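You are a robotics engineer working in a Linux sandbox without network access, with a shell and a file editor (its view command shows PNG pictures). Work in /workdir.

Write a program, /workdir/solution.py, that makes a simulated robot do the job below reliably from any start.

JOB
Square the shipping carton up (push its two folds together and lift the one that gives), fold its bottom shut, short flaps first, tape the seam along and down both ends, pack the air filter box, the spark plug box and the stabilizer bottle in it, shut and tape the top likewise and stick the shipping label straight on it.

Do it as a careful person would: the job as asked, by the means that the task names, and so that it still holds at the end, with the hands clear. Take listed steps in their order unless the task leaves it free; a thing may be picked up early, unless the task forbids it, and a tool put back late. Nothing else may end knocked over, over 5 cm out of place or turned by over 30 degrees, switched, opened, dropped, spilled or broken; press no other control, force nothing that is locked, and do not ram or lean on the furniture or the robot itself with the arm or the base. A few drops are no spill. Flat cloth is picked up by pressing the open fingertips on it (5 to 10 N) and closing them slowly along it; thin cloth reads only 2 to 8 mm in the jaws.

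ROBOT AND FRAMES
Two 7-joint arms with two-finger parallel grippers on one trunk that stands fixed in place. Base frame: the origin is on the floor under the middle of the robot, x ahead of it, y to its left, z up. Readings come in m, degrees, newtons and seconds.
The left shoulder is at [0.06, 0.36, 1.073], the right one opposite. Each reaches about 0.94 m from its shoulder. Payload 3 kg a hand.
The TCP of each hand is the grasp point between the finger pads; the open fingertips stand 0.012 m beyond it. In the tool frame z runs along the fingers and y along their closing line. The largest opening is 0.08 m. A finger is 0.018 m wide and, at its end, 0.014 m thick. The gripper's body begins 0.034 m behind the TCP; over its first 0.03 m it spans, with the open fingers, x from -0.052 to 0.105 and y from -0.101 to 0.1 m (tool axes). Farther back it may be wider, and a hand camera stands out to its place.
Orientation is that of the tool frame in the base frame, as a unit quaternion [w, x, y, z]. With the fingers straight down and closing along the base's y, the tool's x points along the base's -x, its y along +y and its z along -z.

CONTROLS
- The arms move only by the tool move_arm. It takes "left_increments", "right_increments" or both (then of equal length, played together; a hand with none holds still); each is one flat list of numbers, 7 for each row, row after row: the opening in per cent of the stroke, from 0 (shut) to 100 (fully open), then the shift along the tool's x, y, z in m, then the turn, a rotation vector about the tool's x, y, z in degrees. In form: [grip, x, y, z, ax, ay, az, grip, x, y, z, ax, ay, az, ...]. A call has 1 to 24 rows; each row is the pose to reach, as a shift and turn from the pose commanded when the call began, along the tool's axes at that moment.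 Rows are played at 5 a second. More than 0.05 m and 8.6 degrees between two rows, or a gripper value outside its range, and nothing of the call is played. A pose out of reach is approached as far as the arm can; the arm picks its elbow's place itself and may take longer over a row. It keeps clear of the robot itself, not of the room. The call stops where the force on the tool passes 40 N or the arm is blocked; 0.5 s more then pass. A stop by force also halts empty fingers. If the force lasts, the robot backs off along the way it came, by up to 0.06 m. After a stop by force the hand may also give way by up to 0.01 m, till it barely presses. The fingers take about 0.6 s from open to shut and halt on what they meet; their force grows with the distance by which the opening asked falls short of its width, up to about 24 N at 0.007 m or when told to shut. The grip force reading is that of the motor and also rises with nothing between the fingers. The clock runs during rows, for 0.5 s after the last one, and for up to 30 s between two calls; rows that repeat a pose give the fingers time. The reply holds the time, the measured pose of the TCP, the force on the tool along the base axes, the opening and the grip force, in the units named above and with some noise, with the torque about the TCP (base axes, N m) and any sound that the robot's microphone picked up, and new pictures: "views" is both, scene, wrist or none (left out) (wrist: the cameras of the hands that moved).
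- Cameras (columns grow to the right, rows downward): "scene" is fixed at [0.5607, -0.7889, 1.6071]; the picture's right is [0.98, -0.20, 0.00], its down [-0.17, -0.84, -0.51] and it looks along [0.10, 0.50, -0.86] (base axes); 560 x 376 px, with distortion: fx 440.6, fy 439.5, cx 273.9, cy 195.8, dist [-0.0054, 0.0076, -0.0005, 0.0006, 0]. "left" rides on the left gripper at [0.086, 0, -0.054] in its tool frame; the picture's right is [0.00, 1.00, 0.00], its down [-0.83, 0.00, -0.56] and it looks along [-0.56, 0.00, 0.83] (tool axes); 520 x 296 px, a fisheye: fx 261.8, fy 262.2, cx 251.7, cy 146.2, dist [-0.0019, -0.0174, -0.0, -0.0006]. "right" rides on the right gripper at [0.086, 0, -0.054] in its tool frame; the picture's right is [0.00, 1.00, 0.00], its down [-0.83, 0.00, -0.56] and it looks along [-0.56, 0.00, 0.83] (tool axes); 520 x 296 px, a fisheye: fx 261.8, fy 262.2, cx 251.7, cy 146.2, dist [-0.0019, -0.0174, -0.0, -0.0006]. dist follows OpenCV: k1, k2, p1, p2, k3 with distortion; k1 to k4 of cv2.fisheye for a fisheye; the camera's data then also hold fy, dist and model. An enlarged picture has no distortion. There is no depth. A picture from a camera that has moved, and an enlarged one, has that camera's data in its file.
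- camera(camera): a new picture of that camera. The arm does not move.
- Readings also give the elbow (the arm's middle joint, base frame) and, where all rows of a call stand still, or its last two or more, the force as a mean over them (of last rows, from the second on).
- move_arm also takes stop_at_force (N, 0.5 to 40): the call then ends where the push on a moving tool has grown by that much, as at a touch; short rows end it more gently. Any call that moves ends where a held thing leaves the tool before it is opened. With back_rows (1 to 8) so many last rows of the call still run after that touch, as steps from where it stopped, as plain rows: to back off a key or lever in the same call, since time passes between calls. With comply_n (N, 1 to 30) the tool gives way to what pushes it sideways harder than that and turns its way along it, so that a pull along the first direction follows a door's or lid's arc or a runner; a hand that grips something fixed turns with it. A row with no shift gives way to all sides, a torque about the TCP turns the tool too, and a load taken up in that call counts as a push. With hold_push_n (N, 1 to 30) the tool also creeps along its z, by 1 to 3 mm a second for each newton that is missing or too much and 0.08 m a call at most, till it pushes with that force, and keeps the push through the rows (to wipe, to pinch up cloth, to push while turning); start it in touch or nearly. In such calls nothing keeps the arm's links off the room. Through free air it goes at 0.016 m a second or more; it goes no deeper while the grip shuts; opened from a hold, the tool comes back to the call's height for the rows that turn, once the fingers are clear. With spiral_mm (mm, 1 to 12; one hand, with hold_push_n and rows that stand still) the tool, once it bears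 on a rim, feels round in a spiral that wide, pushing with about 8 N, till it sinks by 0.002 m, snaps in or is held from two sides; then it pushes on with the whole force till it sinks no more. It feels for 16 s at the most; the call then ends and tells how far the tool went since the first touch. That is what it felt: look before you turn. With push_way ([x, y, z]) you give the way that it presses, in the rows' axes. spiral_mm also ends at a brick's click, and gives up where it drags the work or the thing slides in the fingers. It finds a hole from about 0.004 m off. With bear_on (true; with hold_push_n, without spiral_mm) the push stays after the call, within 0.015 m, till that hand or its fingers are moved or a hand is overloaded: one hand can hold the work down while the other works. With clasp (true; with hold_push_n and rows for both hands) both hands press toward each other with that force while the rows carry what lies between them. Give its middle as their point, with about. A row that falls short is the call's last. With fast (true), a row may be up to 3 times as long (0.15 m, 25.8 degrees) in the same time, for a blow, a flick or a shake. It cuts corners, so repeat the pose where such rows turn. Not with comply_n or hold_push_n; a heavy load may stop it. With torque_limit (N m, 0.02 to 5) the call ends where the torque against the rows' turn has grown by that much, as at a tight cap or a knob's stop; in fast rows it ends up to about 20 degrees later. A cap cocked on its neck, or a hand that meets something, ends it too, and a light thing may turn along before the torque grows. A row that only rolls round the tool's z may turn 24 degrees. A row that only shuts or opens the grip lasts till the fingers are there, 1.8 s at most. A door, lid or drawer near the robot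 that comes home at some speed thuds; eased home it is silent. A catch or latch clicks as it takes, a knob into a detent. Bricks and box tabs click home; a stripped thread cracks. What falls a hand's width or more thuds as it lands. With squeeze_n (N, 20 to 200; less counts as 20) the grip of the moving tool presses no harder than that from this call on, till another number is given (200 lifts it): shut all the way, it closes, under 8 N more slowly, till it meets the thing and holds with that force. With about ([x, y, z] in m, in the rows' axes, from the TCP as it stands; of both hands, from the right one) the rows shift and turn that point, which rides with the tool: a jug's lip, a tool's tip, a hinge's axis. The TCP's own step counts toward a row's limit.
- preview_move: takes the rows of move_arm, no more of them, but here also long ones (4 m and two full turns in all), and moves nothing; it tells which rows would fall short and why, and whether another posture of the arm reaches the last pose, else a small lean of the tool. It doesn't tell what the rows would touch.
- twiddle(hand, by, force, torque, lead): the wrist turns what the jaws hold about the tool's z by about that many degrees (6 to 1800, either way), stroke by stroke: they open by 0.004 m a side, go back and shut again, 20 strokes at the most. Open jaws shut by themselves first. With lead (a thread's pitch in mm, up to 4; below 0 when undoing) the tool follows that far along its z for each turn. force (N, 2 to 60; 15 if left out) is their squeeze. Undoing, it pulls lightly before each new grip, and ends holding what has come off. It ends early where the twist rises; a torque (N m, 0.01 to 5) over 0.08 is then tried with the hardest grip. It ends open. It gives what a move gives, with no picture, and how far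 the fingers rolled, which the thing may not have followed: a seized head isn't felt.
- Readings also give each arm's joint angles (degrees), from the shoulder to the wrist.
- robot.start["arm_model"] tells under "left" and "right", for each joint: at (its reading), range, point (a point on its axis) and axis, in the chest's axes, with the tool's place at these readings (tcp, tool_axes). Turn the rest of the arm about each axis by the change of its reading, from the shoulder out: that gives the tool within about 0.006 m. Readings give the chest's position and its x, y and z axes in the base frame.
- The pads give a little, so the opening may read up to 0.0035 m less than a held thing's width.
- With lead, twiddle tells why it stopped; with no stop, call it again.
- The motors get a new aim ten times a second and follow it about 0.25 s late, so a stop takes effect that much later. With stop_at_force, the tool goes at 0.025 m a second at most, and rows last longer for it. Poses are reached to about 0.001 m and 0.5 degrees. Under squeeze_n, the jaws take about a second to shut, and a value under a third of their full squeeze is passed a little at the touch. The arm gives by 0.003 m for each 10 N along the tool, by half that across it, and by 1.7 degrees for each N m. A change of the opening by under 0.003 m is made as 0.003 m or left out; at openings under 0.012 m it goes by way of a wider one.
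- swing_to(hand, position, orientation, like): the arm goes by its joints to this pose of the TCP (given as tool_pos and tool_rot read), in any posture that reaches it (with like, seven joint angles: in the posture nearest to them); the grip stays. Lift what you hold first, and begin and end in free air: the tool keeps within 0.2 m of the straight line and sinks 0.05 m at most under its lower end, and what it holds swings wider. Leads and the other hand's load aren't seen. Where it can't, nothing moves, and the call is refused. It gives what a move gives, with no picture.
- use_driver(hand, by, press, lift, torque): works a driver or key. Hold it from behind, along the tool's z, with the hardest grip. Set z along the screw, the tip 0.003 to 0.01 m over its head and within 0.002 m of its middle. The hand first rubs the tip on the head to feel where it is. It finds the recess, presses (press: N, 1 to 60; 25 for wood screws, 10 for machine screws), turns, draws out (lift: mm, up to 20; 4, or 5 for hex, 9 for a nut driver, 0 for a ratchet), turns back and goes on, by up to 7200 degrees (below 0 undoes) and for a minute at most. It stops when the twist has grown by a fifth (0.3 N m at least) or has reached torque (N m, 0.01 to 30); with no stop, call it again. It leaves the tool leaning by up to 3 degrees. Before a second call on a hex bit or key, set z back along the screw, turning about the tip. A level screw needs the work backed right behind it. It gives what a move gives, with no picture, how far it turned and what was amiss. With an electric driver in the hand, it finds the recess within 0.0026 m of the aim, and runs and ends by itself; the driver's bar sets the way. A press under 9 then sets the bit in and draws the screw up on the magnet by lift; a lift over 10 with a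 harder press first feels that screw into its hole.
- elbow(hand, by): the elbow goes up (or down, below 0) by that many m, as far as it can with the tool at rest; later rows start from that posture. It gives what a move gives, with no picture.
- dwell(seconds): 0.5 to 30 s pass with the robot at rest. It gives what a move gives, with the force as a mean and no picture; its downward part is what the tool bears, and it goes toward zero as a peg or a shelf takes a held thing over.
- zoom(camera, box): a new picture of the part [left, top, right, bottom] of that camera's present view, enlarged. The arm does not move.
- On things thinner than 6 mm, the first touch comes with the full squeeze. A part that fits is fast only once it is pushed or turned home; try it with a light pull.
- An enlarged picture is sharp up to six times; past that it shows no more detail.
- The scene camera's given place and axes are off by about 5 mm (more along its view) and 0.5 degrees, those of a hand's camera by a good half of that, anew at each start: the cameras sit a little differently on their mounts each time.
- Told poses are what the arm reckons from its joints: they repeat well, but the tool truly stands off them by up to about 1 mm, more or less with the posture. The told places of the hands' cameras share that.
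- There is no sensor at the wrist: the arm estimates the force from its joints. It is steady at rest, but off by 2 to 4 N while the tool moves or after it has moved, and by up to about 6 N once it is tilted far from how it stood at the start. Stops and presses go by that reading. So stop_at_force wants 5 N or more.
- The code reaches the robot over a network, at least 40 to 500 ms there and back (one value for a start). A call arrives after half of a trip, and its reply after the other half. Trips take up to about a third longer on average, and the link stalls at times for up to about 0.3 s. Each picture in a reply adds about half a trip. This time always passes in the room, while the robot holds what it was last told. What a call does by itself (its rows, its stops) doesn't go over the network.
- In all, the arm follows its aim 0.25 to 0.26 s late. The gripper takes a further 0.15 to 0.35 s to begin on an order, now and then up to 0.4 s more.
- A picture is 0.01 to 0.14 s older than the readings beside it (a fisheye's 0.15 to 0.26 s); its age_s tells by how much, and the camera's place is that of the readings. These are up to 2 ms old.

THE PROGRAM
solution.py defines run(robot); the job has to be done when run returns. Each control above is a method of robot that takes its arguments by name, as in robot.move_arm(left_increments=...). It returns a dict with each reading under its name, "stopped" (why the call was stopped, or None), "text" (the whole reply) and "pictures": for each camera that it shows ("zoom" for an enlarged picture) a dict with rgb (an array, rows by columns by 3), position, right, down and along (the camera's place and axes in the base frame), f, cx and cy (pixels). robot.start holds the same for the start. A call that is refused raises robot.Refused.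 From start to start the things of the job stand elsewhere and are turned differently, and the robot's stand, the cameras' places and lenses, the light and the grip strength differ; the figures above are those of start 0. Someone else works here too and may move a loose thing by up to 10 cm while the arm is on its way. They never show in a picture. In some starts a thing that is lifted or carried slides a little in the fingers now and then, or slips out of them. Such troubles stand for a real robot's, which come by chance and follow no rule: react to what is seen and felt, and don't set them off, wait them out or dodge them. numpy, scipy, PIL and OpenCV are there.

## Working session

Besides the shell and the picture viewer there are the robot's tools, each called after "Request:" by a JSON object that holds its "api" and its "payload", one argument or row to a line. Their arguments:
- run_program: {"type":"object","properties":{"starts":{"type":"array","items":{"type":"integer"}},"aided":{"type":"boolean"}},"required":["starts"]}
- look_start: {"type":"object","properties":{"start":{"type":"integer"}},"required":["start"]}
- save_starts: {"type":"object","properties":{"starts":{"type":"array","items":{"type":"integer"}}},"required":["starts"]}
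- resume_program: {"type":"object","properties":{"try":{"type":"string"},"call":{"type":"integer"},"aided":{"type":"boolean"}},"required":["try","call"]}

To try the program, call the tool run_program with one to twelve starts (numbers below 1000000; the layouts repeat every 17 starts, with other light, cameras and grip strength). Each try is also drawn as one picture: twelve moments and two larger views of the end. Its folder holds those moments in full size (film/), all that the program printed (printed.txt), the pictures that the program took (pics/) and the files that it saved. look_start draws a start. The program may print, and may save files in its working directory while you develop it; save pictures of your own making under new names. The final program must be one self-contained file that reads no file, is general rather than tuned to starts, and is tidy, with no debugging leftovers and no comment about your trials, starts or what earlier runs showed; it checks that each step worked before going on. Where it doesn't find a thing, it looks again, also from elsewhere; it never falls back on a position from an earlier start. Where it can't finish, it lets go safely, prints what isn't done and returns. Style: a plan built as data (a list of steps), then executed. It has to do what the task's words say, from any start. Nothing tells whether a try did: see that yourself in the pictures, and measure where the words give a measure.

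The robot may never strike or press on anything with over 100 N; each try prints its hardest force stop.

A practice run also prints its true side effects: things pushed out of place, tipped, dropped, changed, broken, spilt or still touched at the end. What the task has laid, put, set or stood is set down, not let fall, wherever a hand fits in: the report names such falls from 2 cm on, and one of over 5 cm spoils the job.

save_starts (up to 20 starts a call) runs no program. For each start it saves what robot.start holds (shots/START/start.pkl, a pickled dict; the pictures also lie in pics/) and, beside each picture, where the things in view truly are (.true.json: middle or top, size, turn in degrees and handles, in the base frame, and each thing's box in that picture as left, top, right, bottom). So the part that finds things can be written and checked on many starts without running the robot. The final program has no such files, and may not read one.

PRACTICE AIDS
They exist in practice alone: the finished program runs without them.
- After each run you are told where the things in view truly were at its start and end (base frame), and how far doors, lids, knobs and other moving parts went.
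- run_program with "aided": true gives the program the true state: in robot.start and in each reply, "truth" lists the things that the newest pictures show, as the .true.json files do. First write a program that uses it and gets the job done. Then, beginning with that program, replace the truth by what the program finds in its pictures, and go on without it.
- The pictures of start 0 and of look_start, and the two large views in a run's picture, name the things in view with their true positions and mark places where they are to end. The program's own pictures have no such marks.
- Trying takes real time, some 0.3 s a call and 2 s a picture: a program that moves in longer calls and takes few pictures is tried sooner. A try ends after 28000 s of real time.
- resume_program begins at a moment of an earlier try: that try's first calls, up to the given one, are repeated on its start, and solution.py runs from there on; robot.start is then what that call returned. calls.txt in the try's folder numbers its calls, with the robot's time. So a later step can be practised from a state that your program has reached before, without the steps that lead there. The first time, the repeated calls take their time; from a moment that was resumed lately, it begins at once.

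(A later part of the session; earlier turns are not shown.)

View /workdir/v/a.png

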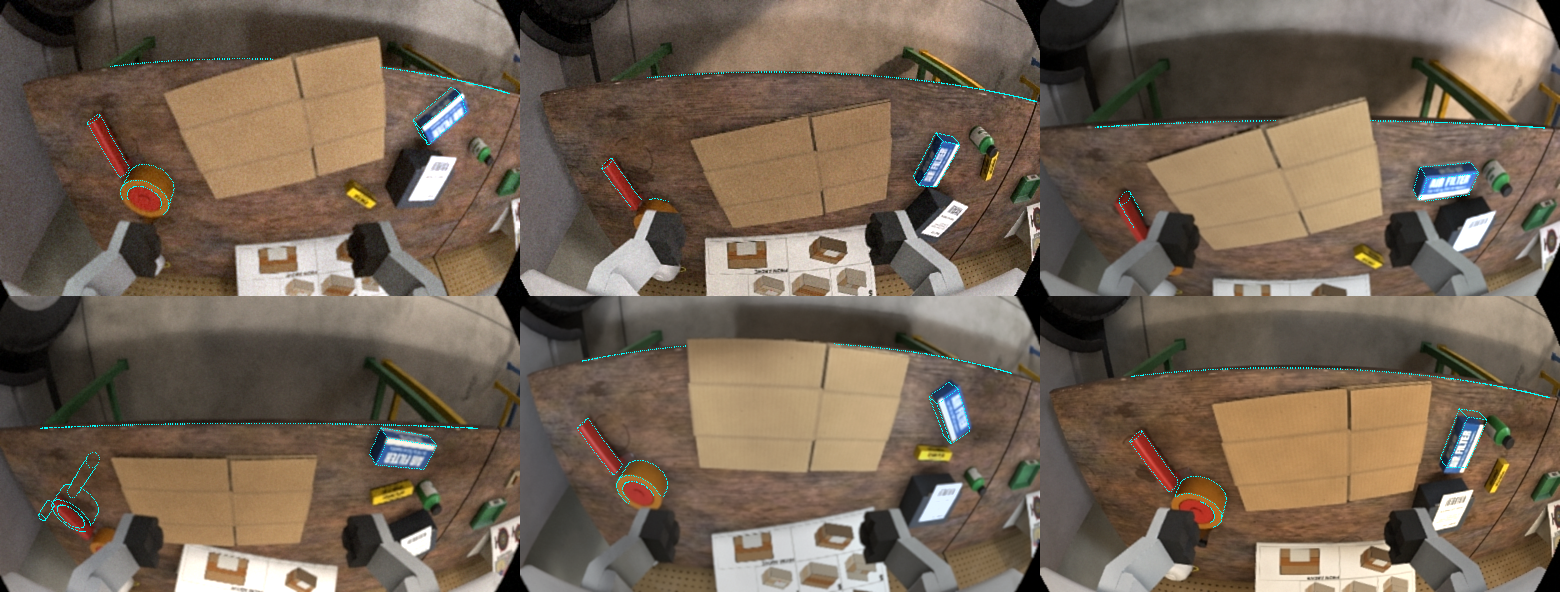

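```bash
cd /workdir; ls; ls src dev; wc -l src/*; cat build.py
```

```text
build.py
dev
pics
runs
shots
solution.py
src
start0
v
dev:
__pycache__
dbg.py
geo.py
kin.py
lay.py
layouts.pkl
lib.py
mont.py
off.py
ops.py
ortho.py
per.py
rec.py
recs.py
scan.py

src:
a_base.py
c_arm.py
d_carton.py
e_tools.py
f_sight.py
g_things.py
  128 src/a_base.py
  334 src/c_arm.py
  117 src/d_carton.py
   54 src/e_tools.py
  263 src/f_sight.py
  105 src/g_things.py
 1001 total
import sys,glob
# build.py [dev files...] : concatenates src/*.py (and dev snippets) into solution.py
txt=''.join(open(f).read() for f in sorted(glob.glob('/workdir/src/[a-z]_*.py')))
for f in sys.argv[1:]: txt+='\n\n'+open(f).read()
open('/workdir/solution.py','w').write(txt); compile(txt,'solution.py','exec'); print(txt.count('\n'),'lines')
```

```bash
cd /workdir; cat src/a_base.py src/c_arm.py
```

```text
"""Set up a shipping carton, pack it, tape it shut and label it, with two arms."""
import copy
import functools
import itertools
from collections import namedtuple

import cv2
import numpy as np
from scipy.spatial.transform import Rotation

X, Y, Z = np.eye(3)
HANDS = ("left", "right")
TABLE = 0.74


class Trouble(Exception):
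    """A step did not go as it should."""


# ---------------------------------------------------------------- geometry

Pose = namedtuple("Pose", "p R grip", defaults=[None])
Box = namedtuple("Box", "c R half round", defaults=[False])


def unit(v):
    return np.asarray(v, float) / np.linalg.norm(v)


def cos_sin(degrees):
    return np.cos(np.radians(degrees)), np.sin(np.radians(degrees))


def blend(u, v, degrees):
    """The direction u, leant toward v by so many degrees."""
    c, s = cos_sin(degrees)
    return u * c + v * s


def heading(degrees):
    return blend(X, Y, degrees)


def bearing(v):
    return float(np.degrees(np.arctan2(v[1], v[0])))


def wrap(degrees, period=360):
    return (degrees + period / 2) % period - period / 2


def from_vector(v):
    return cv2.Rodrigues(np.asarray(v, float))[0]


def to_vector(R):
    return Rotation.from_matrix(R).as_rotvec()


def rot(axis, degrees):
    return from_vector(unit(axis) * np.radians(degrees))


def angle_between(A, B):
    return float(np.degrees(np.arccos(np.clip((np.trace(A.T @ B) - 1) / 2, -1, 1))))


def aim(z, x):
    """The tool frame with the fingers along z and the camera on the side of x."""
    z = unit(z)
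    x = unit(x - z * (x @ z))
    return frame(x, cross(z, x))


def level(yaw):
    return frame(heading(yaw), heading(yaw + 90))


def shifted(pose, by):
    return pose._replace(p=pose.p + by)


def backed(pose, distance):
    return shifted(pose, -distance * pose.R[:, 2])


def gripping(pose, grip):
    return pose._replace(grip=grip)


def cross(u, v):
    return np.array([u[1] * v[2] - u[2] * v[1], u[2] * v[0] - u[0] * v[2], u[0] * v[1] - u[1] * v[0]])


def frame(x, y):
    return np.array([x, y, cross(x, y)]).T


def block(c, R, *half):
    return Box(np.asarray(c, float), R, np.array(half))


def drum(c, R, radius, half_height):
    """A cylinder about the third axis of R."""
    return Box(np.asarray(c, float), R, np.array([radius, radius, half_height]), True)


def skin(box):
    """The corners of a box, or points round the rims of a cylinder."""
    rim = [heading(turn) for turn in range(0, 360, 30)] if box.round else [X + Y, X - Y, Y - X, -X - Y]
    return box.c + (np.vstack([rim - Z, rim + Z]) * box.half) @ box.R.T


def at_height(p, z):
    return np.array([p[0], p[1], z])


def distance_to(box, points):
    """Signed distance of each point from a box."""
    d = np.abs((points - box.c) @ box.R)
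    if box.round:
        d = np.stack([np.hypot(d[..., 0], d[..., 1]), d[..., 2]], -1) - box.half[1:]
    else:
        d = d - box.half
    return np.linalg.norm(np.maximum(d, 0), axis=-1) + np.minimum(d.max(-1), 0)


DOWN = aim(-Z, -X)


# ---------------------------------------------------------------- the arms

class Arm:
    """Kinematics of one arm, to foresee whether it can follow a path."""

    def __init__(self, start, hand):
        model = start["arm_model"][hand]
        chest = np.array(start["chest position"])
        self.zero = np.array(model["at"], float)
        self.low, self.high = np.array(model["range"], float).T
        self.points = np.array(model["point"]) + chest
        self.axes = np.array([unit(a) for a in model["axis"]])
        self.tcp = np.array(model["tcp"]) + chest
        self.tool = np.array(model["tool_axes"]).T
        self.shoulder = self.points[1]

    def forward(self, q):
        R, t, points, axes = np.eye(3), np.zeros(3), [], []
        for p, a, turn in zip(self.points, self.axes, np.radians(q - self.zero)):
            points.append(R @ p + t)
            axes.append(R @ a)
            R = R @ from_vector(a * turn)
            t = points[-1] - R @ p
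        return R @ self.tcp + t, R @ self.tool, np.array(points), np.array(axes)

    def solve(self, pose, q, rounds=20):
        """Joint angles for a pose, reached from q, and how far they miss it."""
        middle, half = (self.high + self.low) / 2, (self.high - self.low) / 2
        for i in range(rounds + 1):
            p, R, points, axes = self.forward(q)
            miss = np.r_[pose.p - p, 0.3 * cv2.Rodrigues(pose.R @ R.T)[0].ravel()]
            if i == rounds or (i > 2 and miss @ miss < 1e-7):
                return q, np.linalg.norm(miss)
            J = np.vstack([np.cross(axes, p - points).T, 0.3 * axes.T])
            u = (q - middle) / half
            weighted = J.T / (1 + (25 * np.maximum(np.abs(u) - 0.8, 0)) ** 2)[:, None]
            inverse = weighted @ np.linalg.inv(J @ weighted + 1e-4 * np.eye(6))
            away = -0.15 * u ** 7
            step = inverse @ (miss - J @ away) + away
            step *= min(1, 0.25 / (np.abs(step).max() + 1e-9))
            q = np.clip(q + np.degrees(step), self.low + 1, self.high - 1)

    def room(self, q):
        """Degrees left to the nearest joint limit or to the outstretched elbow."""
        return min((q - self.low).min(), (self.high - q).min(), q[3] - 35)

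    def follow(self, poses, q):
        """The postures along a path, or None where the arm would fall short."""
        postures = []
        for pose in poses:
            q, miss = self.solve(pose, q)
            if miss > 0.002:
                return None
            postures.append(q)
        return postures

    def postures(self, pose):
        """Some different ways to stand at a pose, with the elbow up."""
        found = []
        azimuth = bearing(pose.p - self.shoulder)
        for swivel, roll in itertools.product((0, 50, -50), (-150, -45, 60)):
            seed = np.array([azimuth - swivel, 45, swivel, 100, 0, 70, roll], float)
            q, miss = self.solve(pose, seed, 60)
            if miss < 0.002 and all(np.abs(q - other).max() > 15 for other in found):
                found.append(q)
        return found

    def links(self, q):
        """Centres of balls of 6 cm radius that stand for the forearm and the wrist."""
        p, R, points, _ = self.forward(q)
        return np.vstack([np.linspace(points[3], points[5], 5), p - 0.2 * R[:, 2]])


def slab(front, back, pitch):
    """Points on the skin between two rectangles, each (x0, x1, y0, y1, z)."""
    points = []
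    layers = int(abs(back[4] - front[4]) / pitch) + 2
    for k, (x0, x1, y0, y1, z) in enumerate(np.linspace(front, back, layers)):
        xs = np.linspace(x0, x1, int((x1 - x0) / pitch) + 2)
        ys = np.linspace(y0, y1, int((y1 - y0) / pitch) + 2)
        points += [(x, y, z) for x in xs for y in ys
                   if k in (0, layers - 1) or x in (x0, x1) or y in (y0, y1)]
    return np.array(points)


FINGERTIP = np.array([0.009, 0, 0.0123])
FINGER = np.vstack([
    slab((-.009, .009, 0, .014, .0123), (-.009, .009, 0, .014, -.006), 0.01),
    slab((-.009, .009, .008, .014, -.006), (-.0105, .0105, .012, .026, -.024), 0.01),
    slab((-.0105, .0105, .012, .026, -.03), (-.0105, .0105, .012, .026, -.034), 0.02)])
HOUSING = np.vstack([
    slab((-.016, .016, -.096, .096, -.034), (-.021, .021, -.102, .102, -.05), 0.017),
    slab((-.021, .021, -.102, .102, -.062), (-.027, .027, -.1, .1, -.12), 0.02),
    slab((-.052, -.028, -.022, .022, -.042), (-.052, -.028, -.022, .022, -.085), 0.02),
    slab((-.013, .013, -.013, .013, .013), (-.013, .013, -.013, .013, -.013), 0.015)
    @ rot(Y, -34).T + [.093, 0, -.065],
    np.linspace([.03, 0, -.092], [.08, 0, -.07], 5),
    [0.047 * heading(a) - h * Z for a in range(0, 360, 30) for h in (.125, .145, .17)]])


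def half_gap(grip):
    return grip * 0.0004


def grip_for(gap):
    return float(np.clip(gap / 0.0008, 0, 100))


def fingers(grip):
    finger = FINGER + half_gap(grip) * Y
    return np.vstack([finger, finger * [1, -1, 1]])


def placed(points, pose):
    return points @ pose.R.T + pose.p


def hand_shape(grip):
    return np.vstack([HOUSING, fingers(grip)])


def clearance(points, boxes):
    """The least distance of the points from the boxes."""
    points = np.reshape(points, (-1, 3))
    return min([distance_to(box, points).min() for box in boxes], default=1.0)


def between(a, b, step, turn):
    """How many rows it takes from one pose to the next."""
    rows = max(np.linalg.norm(b.p - a.p) / step, angle_between(a.R, b.R) / turn)
    return max(1, int(np.ceil(rows - 1e-3)))


def interpolate(a, b, rows):
    turn = to_vector(a.R.T @ b.R)
    return [Pose(a.p + (b.p - a.p) * f, a.R @ from_vector(turn * f), b.grip)
            for f in np.arange(1, rows + 1) / rows]


def densify(path, step=0.04, turn=10):
    dense = list(path[:1])
    for a, b in zip(path, path[1:]):
        dense += interpolate(a, b, between(a, b, step, turn))
    return dense


def tilt_and_twist(R):
    """A tool frame as a tilt out of the plumb (a rotation vector) and a twist about it."""
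    axis = np.cross(-Z, R[:, 2])
    tilt = axis / (np.linalg.norm(axis) + 1e-12) * np.arccos(np.clip(-R[2, 2], -1, 1))
    return tilt, bearing(from_vector(-tilt) @ R[:, 0])


def glide(a, b, long_way):
    """Poses from a to b with the fingers kept downward, twisting the short or the long way."""
    (tilt0, twist0), (tilt1, twist1) = tilt_and_twist(a.R), tilt_and_twist(b.R)
    twist = wrap(twist1 - twist0)
    if long_way:
        twist -= 360 * np.sign(twist)
    turn = np.hypot(twist, np.degrees(np.linalg.norm(tilt1 - tilt0)))
    rows = int(max(np.linalg.norm(b.p - a.p) / 0.04, turn / 7.5)) + 1
    return [Pose(a.p + (b.p - a.p) * f,
                 from_vector(tilt0 + (tilt1 - tilt0) * f) @ aim(-Z, heading(twist0 + twist * f)), b.grip)
            for f in np.arange(1, rows + 1) / rows]


class Rig:
    """The robot, moved by poses in the base frame."""

    def __init__(self, robot):
        self.robot = robot
        self.reading = dict(robot.start)
        self.arms = {hand: Arm(robot.start, hand) for hand in HANDS}
        self.told = {hand: self.pose(hand)._replace(grip=grip_for(self.gap(hand))) for hand in HANDS}
        self.load = {hand: np.zeros((0, 3)) for hand in HANDS}
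        self.heard = ""

    def call(self, control, **arguments):
        try:
            reply = getattr(self.robot, control)(**arguments)
        except self.robot.Refused as refusal:
            raise Trouble(f"{control} was refused: {refusal}") from None
        self.reading.update(reply)
        self.heard += "".join(line for line in reply["text"].splitlines() if line.startswith("heard"))
        return reply

    def pose(self, hand):
        w, x, y, z = self.reading[hand + "_tool_rot"]
        return Pose(np.array(self.reading[hand + "_tool_pos"]), Rotation.from_quat([x, y, z, w]).as_matrix())

    def force(self, hand):
        return np.array(self.reading[hand + "_ft_force"])

    def gap(self, hand):
        return self.reading[hand + "_finger_gap"]

    def joints(self, hand):
        return np.array(self.reading[hand + "_joint angles"], float)

    def miss(self, hand):
        """How far the tool stands from where it was told to, in m and in degrees."""
        told, pose = self.told[hand], self.pose(hand)
        return np.linalg.norm(pose.p - told.p), angle_between(pose.R, told.R)

    def settle(self, hand):
        self.told[hand] = self.pose(hand)._replace(grip=self.told[hand].grip)

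    def dwell(self, seconds):
        self.call("dwell", seconds=seconds)

    def play(self, rows, **options):
        """Play rows of poses; True where a touch that was asked for ended them."""
        count = len(next(iter(rows.values())))
        size = -(-count // -(-count // 24))
        for first in range(0, count, size):
            arguments = {}
            for hand, poses in rows.items():
                p, R, _ = self.told[hand]
                arguments[hand + "_increments"] = [
                    float(v) for row in poses[first:first + size]
                    for v in (row.grip, *R.T @ (row.p - p), *np.degrees(to_vector(R.T @ row.R)))]
            stopped = self.call("move_arm", views="none", **arguments, **options)["stopped"]
            short = []
            for hand, poses in rows.items():
                self.told[hand] = poses[first:first + size][-1]
                distance, angle = self.miss(hand)
                if stopped or distance > 0.03 or angle > 8:
                    self.settle(hand)
                    short.append(hand)
            if stopped and "stop_at_force" in options:
                return True
            if short:
                raise Trouble(f"the {' and '.join(short)} arm stopped short ({stopped or 'out of reach'})")
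        return False

    def move(self, left=None, right=None, step=0.018, turn=8, hold=1, **options):
        """Move one hand or both in step through waypoints, at so many m and degrees a row."""
        paths = {hand: [path] if isinstance(path, Pose) else list(path)
                 for hand, path in zip(HANDS, (left, right)) if path is not None}
        rows = {hand: [self.told[hand]] for hand in paths}
        for i in range(max(map(len, paths.values()))):
            goals = {hand: path[min(i, len(path) - 1)] for hand, path in paths.items()}
            count = max(between(rows[hand][-1], goal, step, turn) for hand, goal in goals.items())
            for hand, goal in goals.items():
                last = rows[hand][-1]
                rows[hand] += interpolate(last, goal if goal.grip is not None else gripping(goal, last.grip), count)
        return self.play({hand: r[1:] + r[-1:] * hold for hand, r in rows.items()}, **options)

    def set_grip(self, grip, *hands):
        self.move(**{hand: gripping(self.told[hand], grip) for hand in hands}, hold=4)

    def outline(self, hand, pose):
        return placed(np.vstack([hand_shape(pose.grip), self.load[hand]]), pose)

    def other_hand(self, hand):
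        """Boxes round the other hand and its wrist."""
        p, R, _ = self.told[HANDS[hand == "left"]]
        return [Box(p - 0.06 * R[:, 2], R, np.array([0.05, 0.12, 0.09])),
                Box(p - 0.07 * R[:, 2] + 0.06 * R[:, 0], R, np.array([0.07, 0.035, 0.05])),
                Box(p - 0.22 * R[:, 2], R, np.array([0.08, 0.08, 0.08]))]

    def ease(self, hand, poses, q, boxes):
        """Degrees of room that the arm keeps along poses; negative if it cannot follow them."""
        arm = self.arms[hand]
        postures = arm.follow(poses, q)
        if postures is None:
            return -1
        links = np.vstack([arm.links(q) for q in postures[::2]])
        if min(clearance(links, boxes), links[:, 2].min() - TABLE) < 0.055:
            return -1
        return min(arm.room(q) for q in postures[len(postures) // 8:])

    def routes(self, hand, goal, boxes):
        """Free ways to a goal, up, across and down: the lowest for either sense of twist."""
        here = self.told[hand]
        boxes = boxes + self.other_hand(hand)
        ends = min(clearance(self.outline(hand, gripping(pose, goal.grip)), boxes) for pose in (here, goal))
        for long_way in (False, True):
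            for z in np.arange(min(here.p[2], goal.p[2]), 1.22, 0.03):
                a, b = (Pose(at_height(pose.p, max(z, pose.p[2])), pose.R, goal.grip) for pose in (here, goal))
                across = glide(a, b, long_way)
                points = np.vstack([self.outline(hand, pose) for pose in [a] + across])
                if clearance(points, boxes) > min(0.025, ends - 0.002) and points[:, 2].min() > TABLE + 0.02:
                    yield [gripping(a, here.grip)] + across + [goal]
                    break

    def travel(self, hand, goal, boxes, then=()):
        """Go to a goal clear of the boxes, in a posture in which the arm can go on through `then`."""
        goal = goal if goal.grip is not None else gripping(goal, self.told[hand].grip)
        after = densify([goal, *then])
        outline = self.outline(hand, goal)
        if min(clearance(outline, boxes), outline[:, 2].min() - TABLE) < 0:
            raise Trouble(f"there is no room for the {hand} hand at {np.round(goal.p, 2)}")
        routes = list(self.routes(hand, goal, boxes))
        best, room = None, 0
        for route in routes:
            ease = self.ease(hand, densify([self.told[hand]] + route) + after, self.joints(hand), boxes)
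            if ease > room + 4 * (best is not None):
                best, room = route, ease
            if room > 12:
                break
        if room < 6:
            best = self.swing(hand, goal, after, boxes, room) or best
        if best is None:
            raise Trouble(f"the {hand} arm finds no way to {np.round(goal.p, 2)}")
        near = backed(gripping(best[-1]._replace(R=DOWN), goal.grip), min(0.04, best[-2].p[2] - goal.p[2]))
        self.move(**{hand: best[:-1] + [goal._replace(p=near.p)] + interpolate(goal._replace(p=near.p), goal, 3)},
                  step=0.045, turn=8.4)
        distance, angle = self.miss(hand)
        if distance > 0.002 or angle > 0.8:
            self.settle(hand)
            self.move(**{hand: goal})
            if self.miss(hand)[0] > 0.005:
                raise Trouble(f"the {hand} arm does not reach {np.round(goal.p, 2)}")

    def swing(self, hand, goal, after, boxes, to_beat):
        """Change to a better posture high over the table; gives the way from there to the goal."""
        here, arm = self.told[hand], self.arms[hand]
        inward = unit(at_height(arm.shoulder - goal.p, 0))
        high = Pose(at_height(goal.p + 0.08 * inward, max(1.1, goal.p[2])), goal.R, goal.grip)
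        rest = [high, goal._replace(p=at_height(goal.p, max(1.0, goal.p[2]))), goal]
        options = [(self.ease(hand, densify(rest) + after, q, boxes), tuple(q)) for q in arm.postures(high)]
        room, q = max(options, default=(-1, None))
        if room <= to_beat + 2:
            return None
        inward = unit(at_height(arm.shoulder - here.p, 0))
        self.move(**{hand: [here._replace(p=at_height(here.p, max(1.0, here.p[2]))),
                            here._replace(p=at_height(here.p + 0.05 * inward, max(1.1, here.p[2])))]}, step=0.04)
        x, y, z, w = map(float, Rotation.from_matrix(high.R).as_quat())
        self.call("swing_to", hand=hand, position=high.p.tolist(), orientation=[w, x, y, z], like=list(map(float, q)))
        self.settle(hand)
        return rest
```

```bash
cd /workdir; cat src/d_carton.py src/e_tools.py
```

```text
# ---------------------------------------------------------------- the carton

CARD = 0.0033
HALF = np.array([0.11, 0.075, 0.0505])
OUTER = HALF + [CARD, CARD, 0.0017]
FLAP = 0.076
HINGE = (0.0445, HALF[2])
TUBE = HALF[2] + FLAP
SHORT, LONG = (0, 1), (2, 3)


class Carton:
    """The carton.

    Its axes are a along it, n across it and u toward the end that is being worked on.  `flaps`
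    and `far_flaps` hold the angles at that end and at the other one, for the sides -a, +a, -n
    and +n: 0 in line with the wall, 90 shut, below 0 bent outward.  `skew` is the angle between
    its walls: about 0 folded flat, 90 square.
    """

    def __init__(self, c, M, flaps=(0, 0, 0, 0), far_flaps=(0, 0, 0, 0), skew=90):
        self.c, self.M, self.skew = np.array(c, float), M, skew
        self.flaps, self.far_flaps = np.array(flaps, float), np.array(far_flaps, float)
        self.a, self.n, self.u = M.T
        self.yaw = bearing(self.a)

    def changed(self, **changes):
        return Carton(**{**dict(c=self.c, M=self.M, flaps=self.flaps, far_flaps=self.far_flaps, skew=self.skew),
                         **changes})

    def posed(self, c, M):
        """The same carton resting on the table over c."""
        below = OUTER[2] if (self.far_flaps if M[2, 2] > 0 else self.flaps).min() > 80 else TUBE
        height = np.abs(M[2]) @ [OUTER[0], HALF[1] * cos_sin(self.skew)[1] + CARD, below]
        return self.changed(c=at_height(c, TABLE + height), M=M)

    def moved(self, dx, dy, turn):
        return self.changed(c=self.c + [dx, dy, 0], M=level(turn) @ self.M)

    def folded(self, which, angles):
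        flaps = self.flaps.copy()
        flaps[list(which)] = angles
        return self.changed(flaps=flaps)

    def outward(self, k):
        return (blend(self.a, self.n, self.skew - 90), self.n)[k // 2] * (-1, 1)[k % 2]

    def wall(self, k):
        """The middle of a wall's inner face."""
        return self.c + HALF[k // 2] * (self.a, blend(self.a, self.n, self.skew))[k // 2] * (-1, 1)[k % 2]

    def flap(self, k, angle=None, end=1):
        """Middle of the hinge, direction from it to the free edge, and the outer face's normal."""
        if angle is None:
            angle = (self.flaps if end > 0 else self.far_flaps)[k]
        out, up = self.outward(k), end * self.u
        return self.wall(k) + HINGE[k // 2] * up, blend(up, -out, angle), blend(out, up, angle)

    def flap_panel(self, k, angle=None, end=1):
        hinge, along, normal = self.flap(k, angle, end)
        length = (0.078, FLAP)[k // 2]
        return block(hinge + along * length / 2 + normal * CARD / 2, frame(along, normal),
                     length / 2, CARD / 2, HALF[1 - k // 2] - 0.003)

    def solids(self):
        """Boxes for the four walls, the four flaps and the four far flaps."""
        walls = [block(self.wall(k) + CARD / 2 * self.outward(k), frame(self.u, self.outward(k)),
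                       HINGE[k // 2], CARD / 2, HALF[1 - k // 2]) for k in range(4)]
        return walls + [self.flap_panel(k, end=end) for end in (1, -1) for k in range(4)]

    def bulk(self):
        """Boxes to steer round."""
        return self.solids() + [Box(self.c, self.M, HALF)] * (self.skew > 80)


def lying(c, yaw, skew):
    """The carton on its -n wall, its bottom flaps toward the robot at a yaw of -90."""
    return Carton(c, frame(heading(yaw), Z), skew=skew).posed(c, frame(heading(yaw), Z))


def edge_at(point, R, grip):
    """The pose that puts the fingertips' edge on the camera's side at a point."""
    return Pose(point - R @ FINGERTIP, R, grip)


def pushing(carton, k, angle, radius, lean, camera):
    """The open hand leaning outward, its inmost fingertip corners on a flap's outer face."""
    hinge, along, normal = carton.flap(k, angle)
    out = carton.outward(k)
    R = aim(-blend(Z, out, lean), camera)
    corners = np.array([(x, side * y, z) for side in (-1, 1) if side * R[:, 1] @ out < 0.1
                        for x in (-.009, .009) for y in (0.04, 0.054) for z in (0.0123, 0)]) @ R.T
    heights = corners @ normal
    weights = np.exp((heights.min() - heights) / 0.001)
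    spot = weights @ corners / weights.sum()
    return Pose(hinge + radius * along - spot + (CARD + spot @ normal - heights.min()) * normal, R, 100)


def spreading(carton, k, angle):
    """Fingertips against the inner face of a flap, near its free edge."""
    hinge, along, _ = carton.flap(k, angle)
    out = carton.outward(k)
    return edge_at(hinge + 0.058 * along, aim(-blend(Z, out, 25), out), 60)


def edge_pinch(carton, k, angle, grip, aside=0.0, slant=0):
    """The jaws over the free edge of a long flap, the camera toward -a and slanted that way."""
    hinge, along, normal = carton.flap(k, angle)
    p = hinge + (FLAP - 0.014) * along + CARD / 2 * normal + aside * carton.a
    return Pose(p, aim(-blend(along, -carton.a, slant), -carton.a), grip)


def carried(pose, carton, path):
    """The poses of a hand that holds the carton as it goes through the given places."""
    return [Pose(to.c + to.M @ carton.M.T @ (pose.p - carton.c), to.M @ carton.M.T @ pose.R, pose.grip) for to in path]


def straddling(carton, angle, half_gap_, press=0.0):
    """One fingertip on each long flap, near the +a end, the hand leaning back over the seam."""
    c, s = cos_sin(angle)
    height = HALF[2] + ((HALF[1] - half_gap_) * c + CARD) / s - press
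    R = aim(-blend(Z, -carton.a, 35), -carton.a)
    return edge_at(carton.c - 0.07 * carton.a + height * Z, R, grip_for(2 * half_gap_))


def holding_down(carton, along, press):
    """Both fingertips on the +n long flap beside the tape's lane, the hand leaning away from it."""
    point = carton.c + along * carton.a + 0.055 * carton.n + (OUTER[2] - press) * Z
    return edge_at(point, aim(-blend(Z, carton.n, 45), carton.n), 100)


# ---------------------------------------------------------------- the tape gun

ROLLER = np.array([0.143, -0.053, 0.0])
GUN_GRASP = Pose(np.array([-0.041, -0.0155, 0.004]), DOWN)


def gun_hand(origin, G, grip=0):
    """The pose of the hand that holds the gun when the gun's own frame is (origin, G)."""
    return Pose(origin + G @ GUN_GRASP.p, G @ GUN_GRASP.R, grip)


def rolling(carton, along, height, tilt, aside=0.0):
    """The gun upright over the seam, its roller so far along it (toward -a) and over the top."""
    t = -carton.a
    u, v = blend(-Z, t, tilt), blend(-t, -Z, tilt)
    G = np.column_stack([u, v, np.cross(u, v)])
    roller = carton.c + along * t + (OUTER[2] + 0.002 + height) * Z + aside * carton.n
    return gun_hand(roller - G @ ROLLER, G)


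def pressing(carton, along, height, tilt, normal, force):
    """As rolling, with the roller on a face at that place, allowing for how the arm gives."""
    t = -carton.a
    stiff, soft = blend(-Z, t, tilt + 11.5), blend(-t, -Z, tilt + 11.5)
    give = 0.00036 * (normal @ stiff) * stiff + 0.0018 * (normal @ soft) * soft
    return shifted(rolling(carton, along, height, tilt), 0.010 * normal - force * give)


def gun_boxes(origin, G):
    """Boxes for the handle, the roll and the roller's nose."""
    return [Box(origin + G @ c, G, np.array(half)) for c, half in (
        ((-0.09, -0.0155, 0), (0.063, 0.011, 0.017)), ((0.0356, 0.012, -0.001), (0.052, 0.052, 0.028)),
        ((0.115, -0.04, -0.001), (0.04, 0.026, 0.028)))]


def gun_load():
    """The gun's outline in the frame of the hand that holds it."""
    return (np.vstack([skin(box) for box in gun_boxes(np.zeros(3), np.eye(3))]) - GUN_GRASP.p) @ GUN_GRASP.R
```

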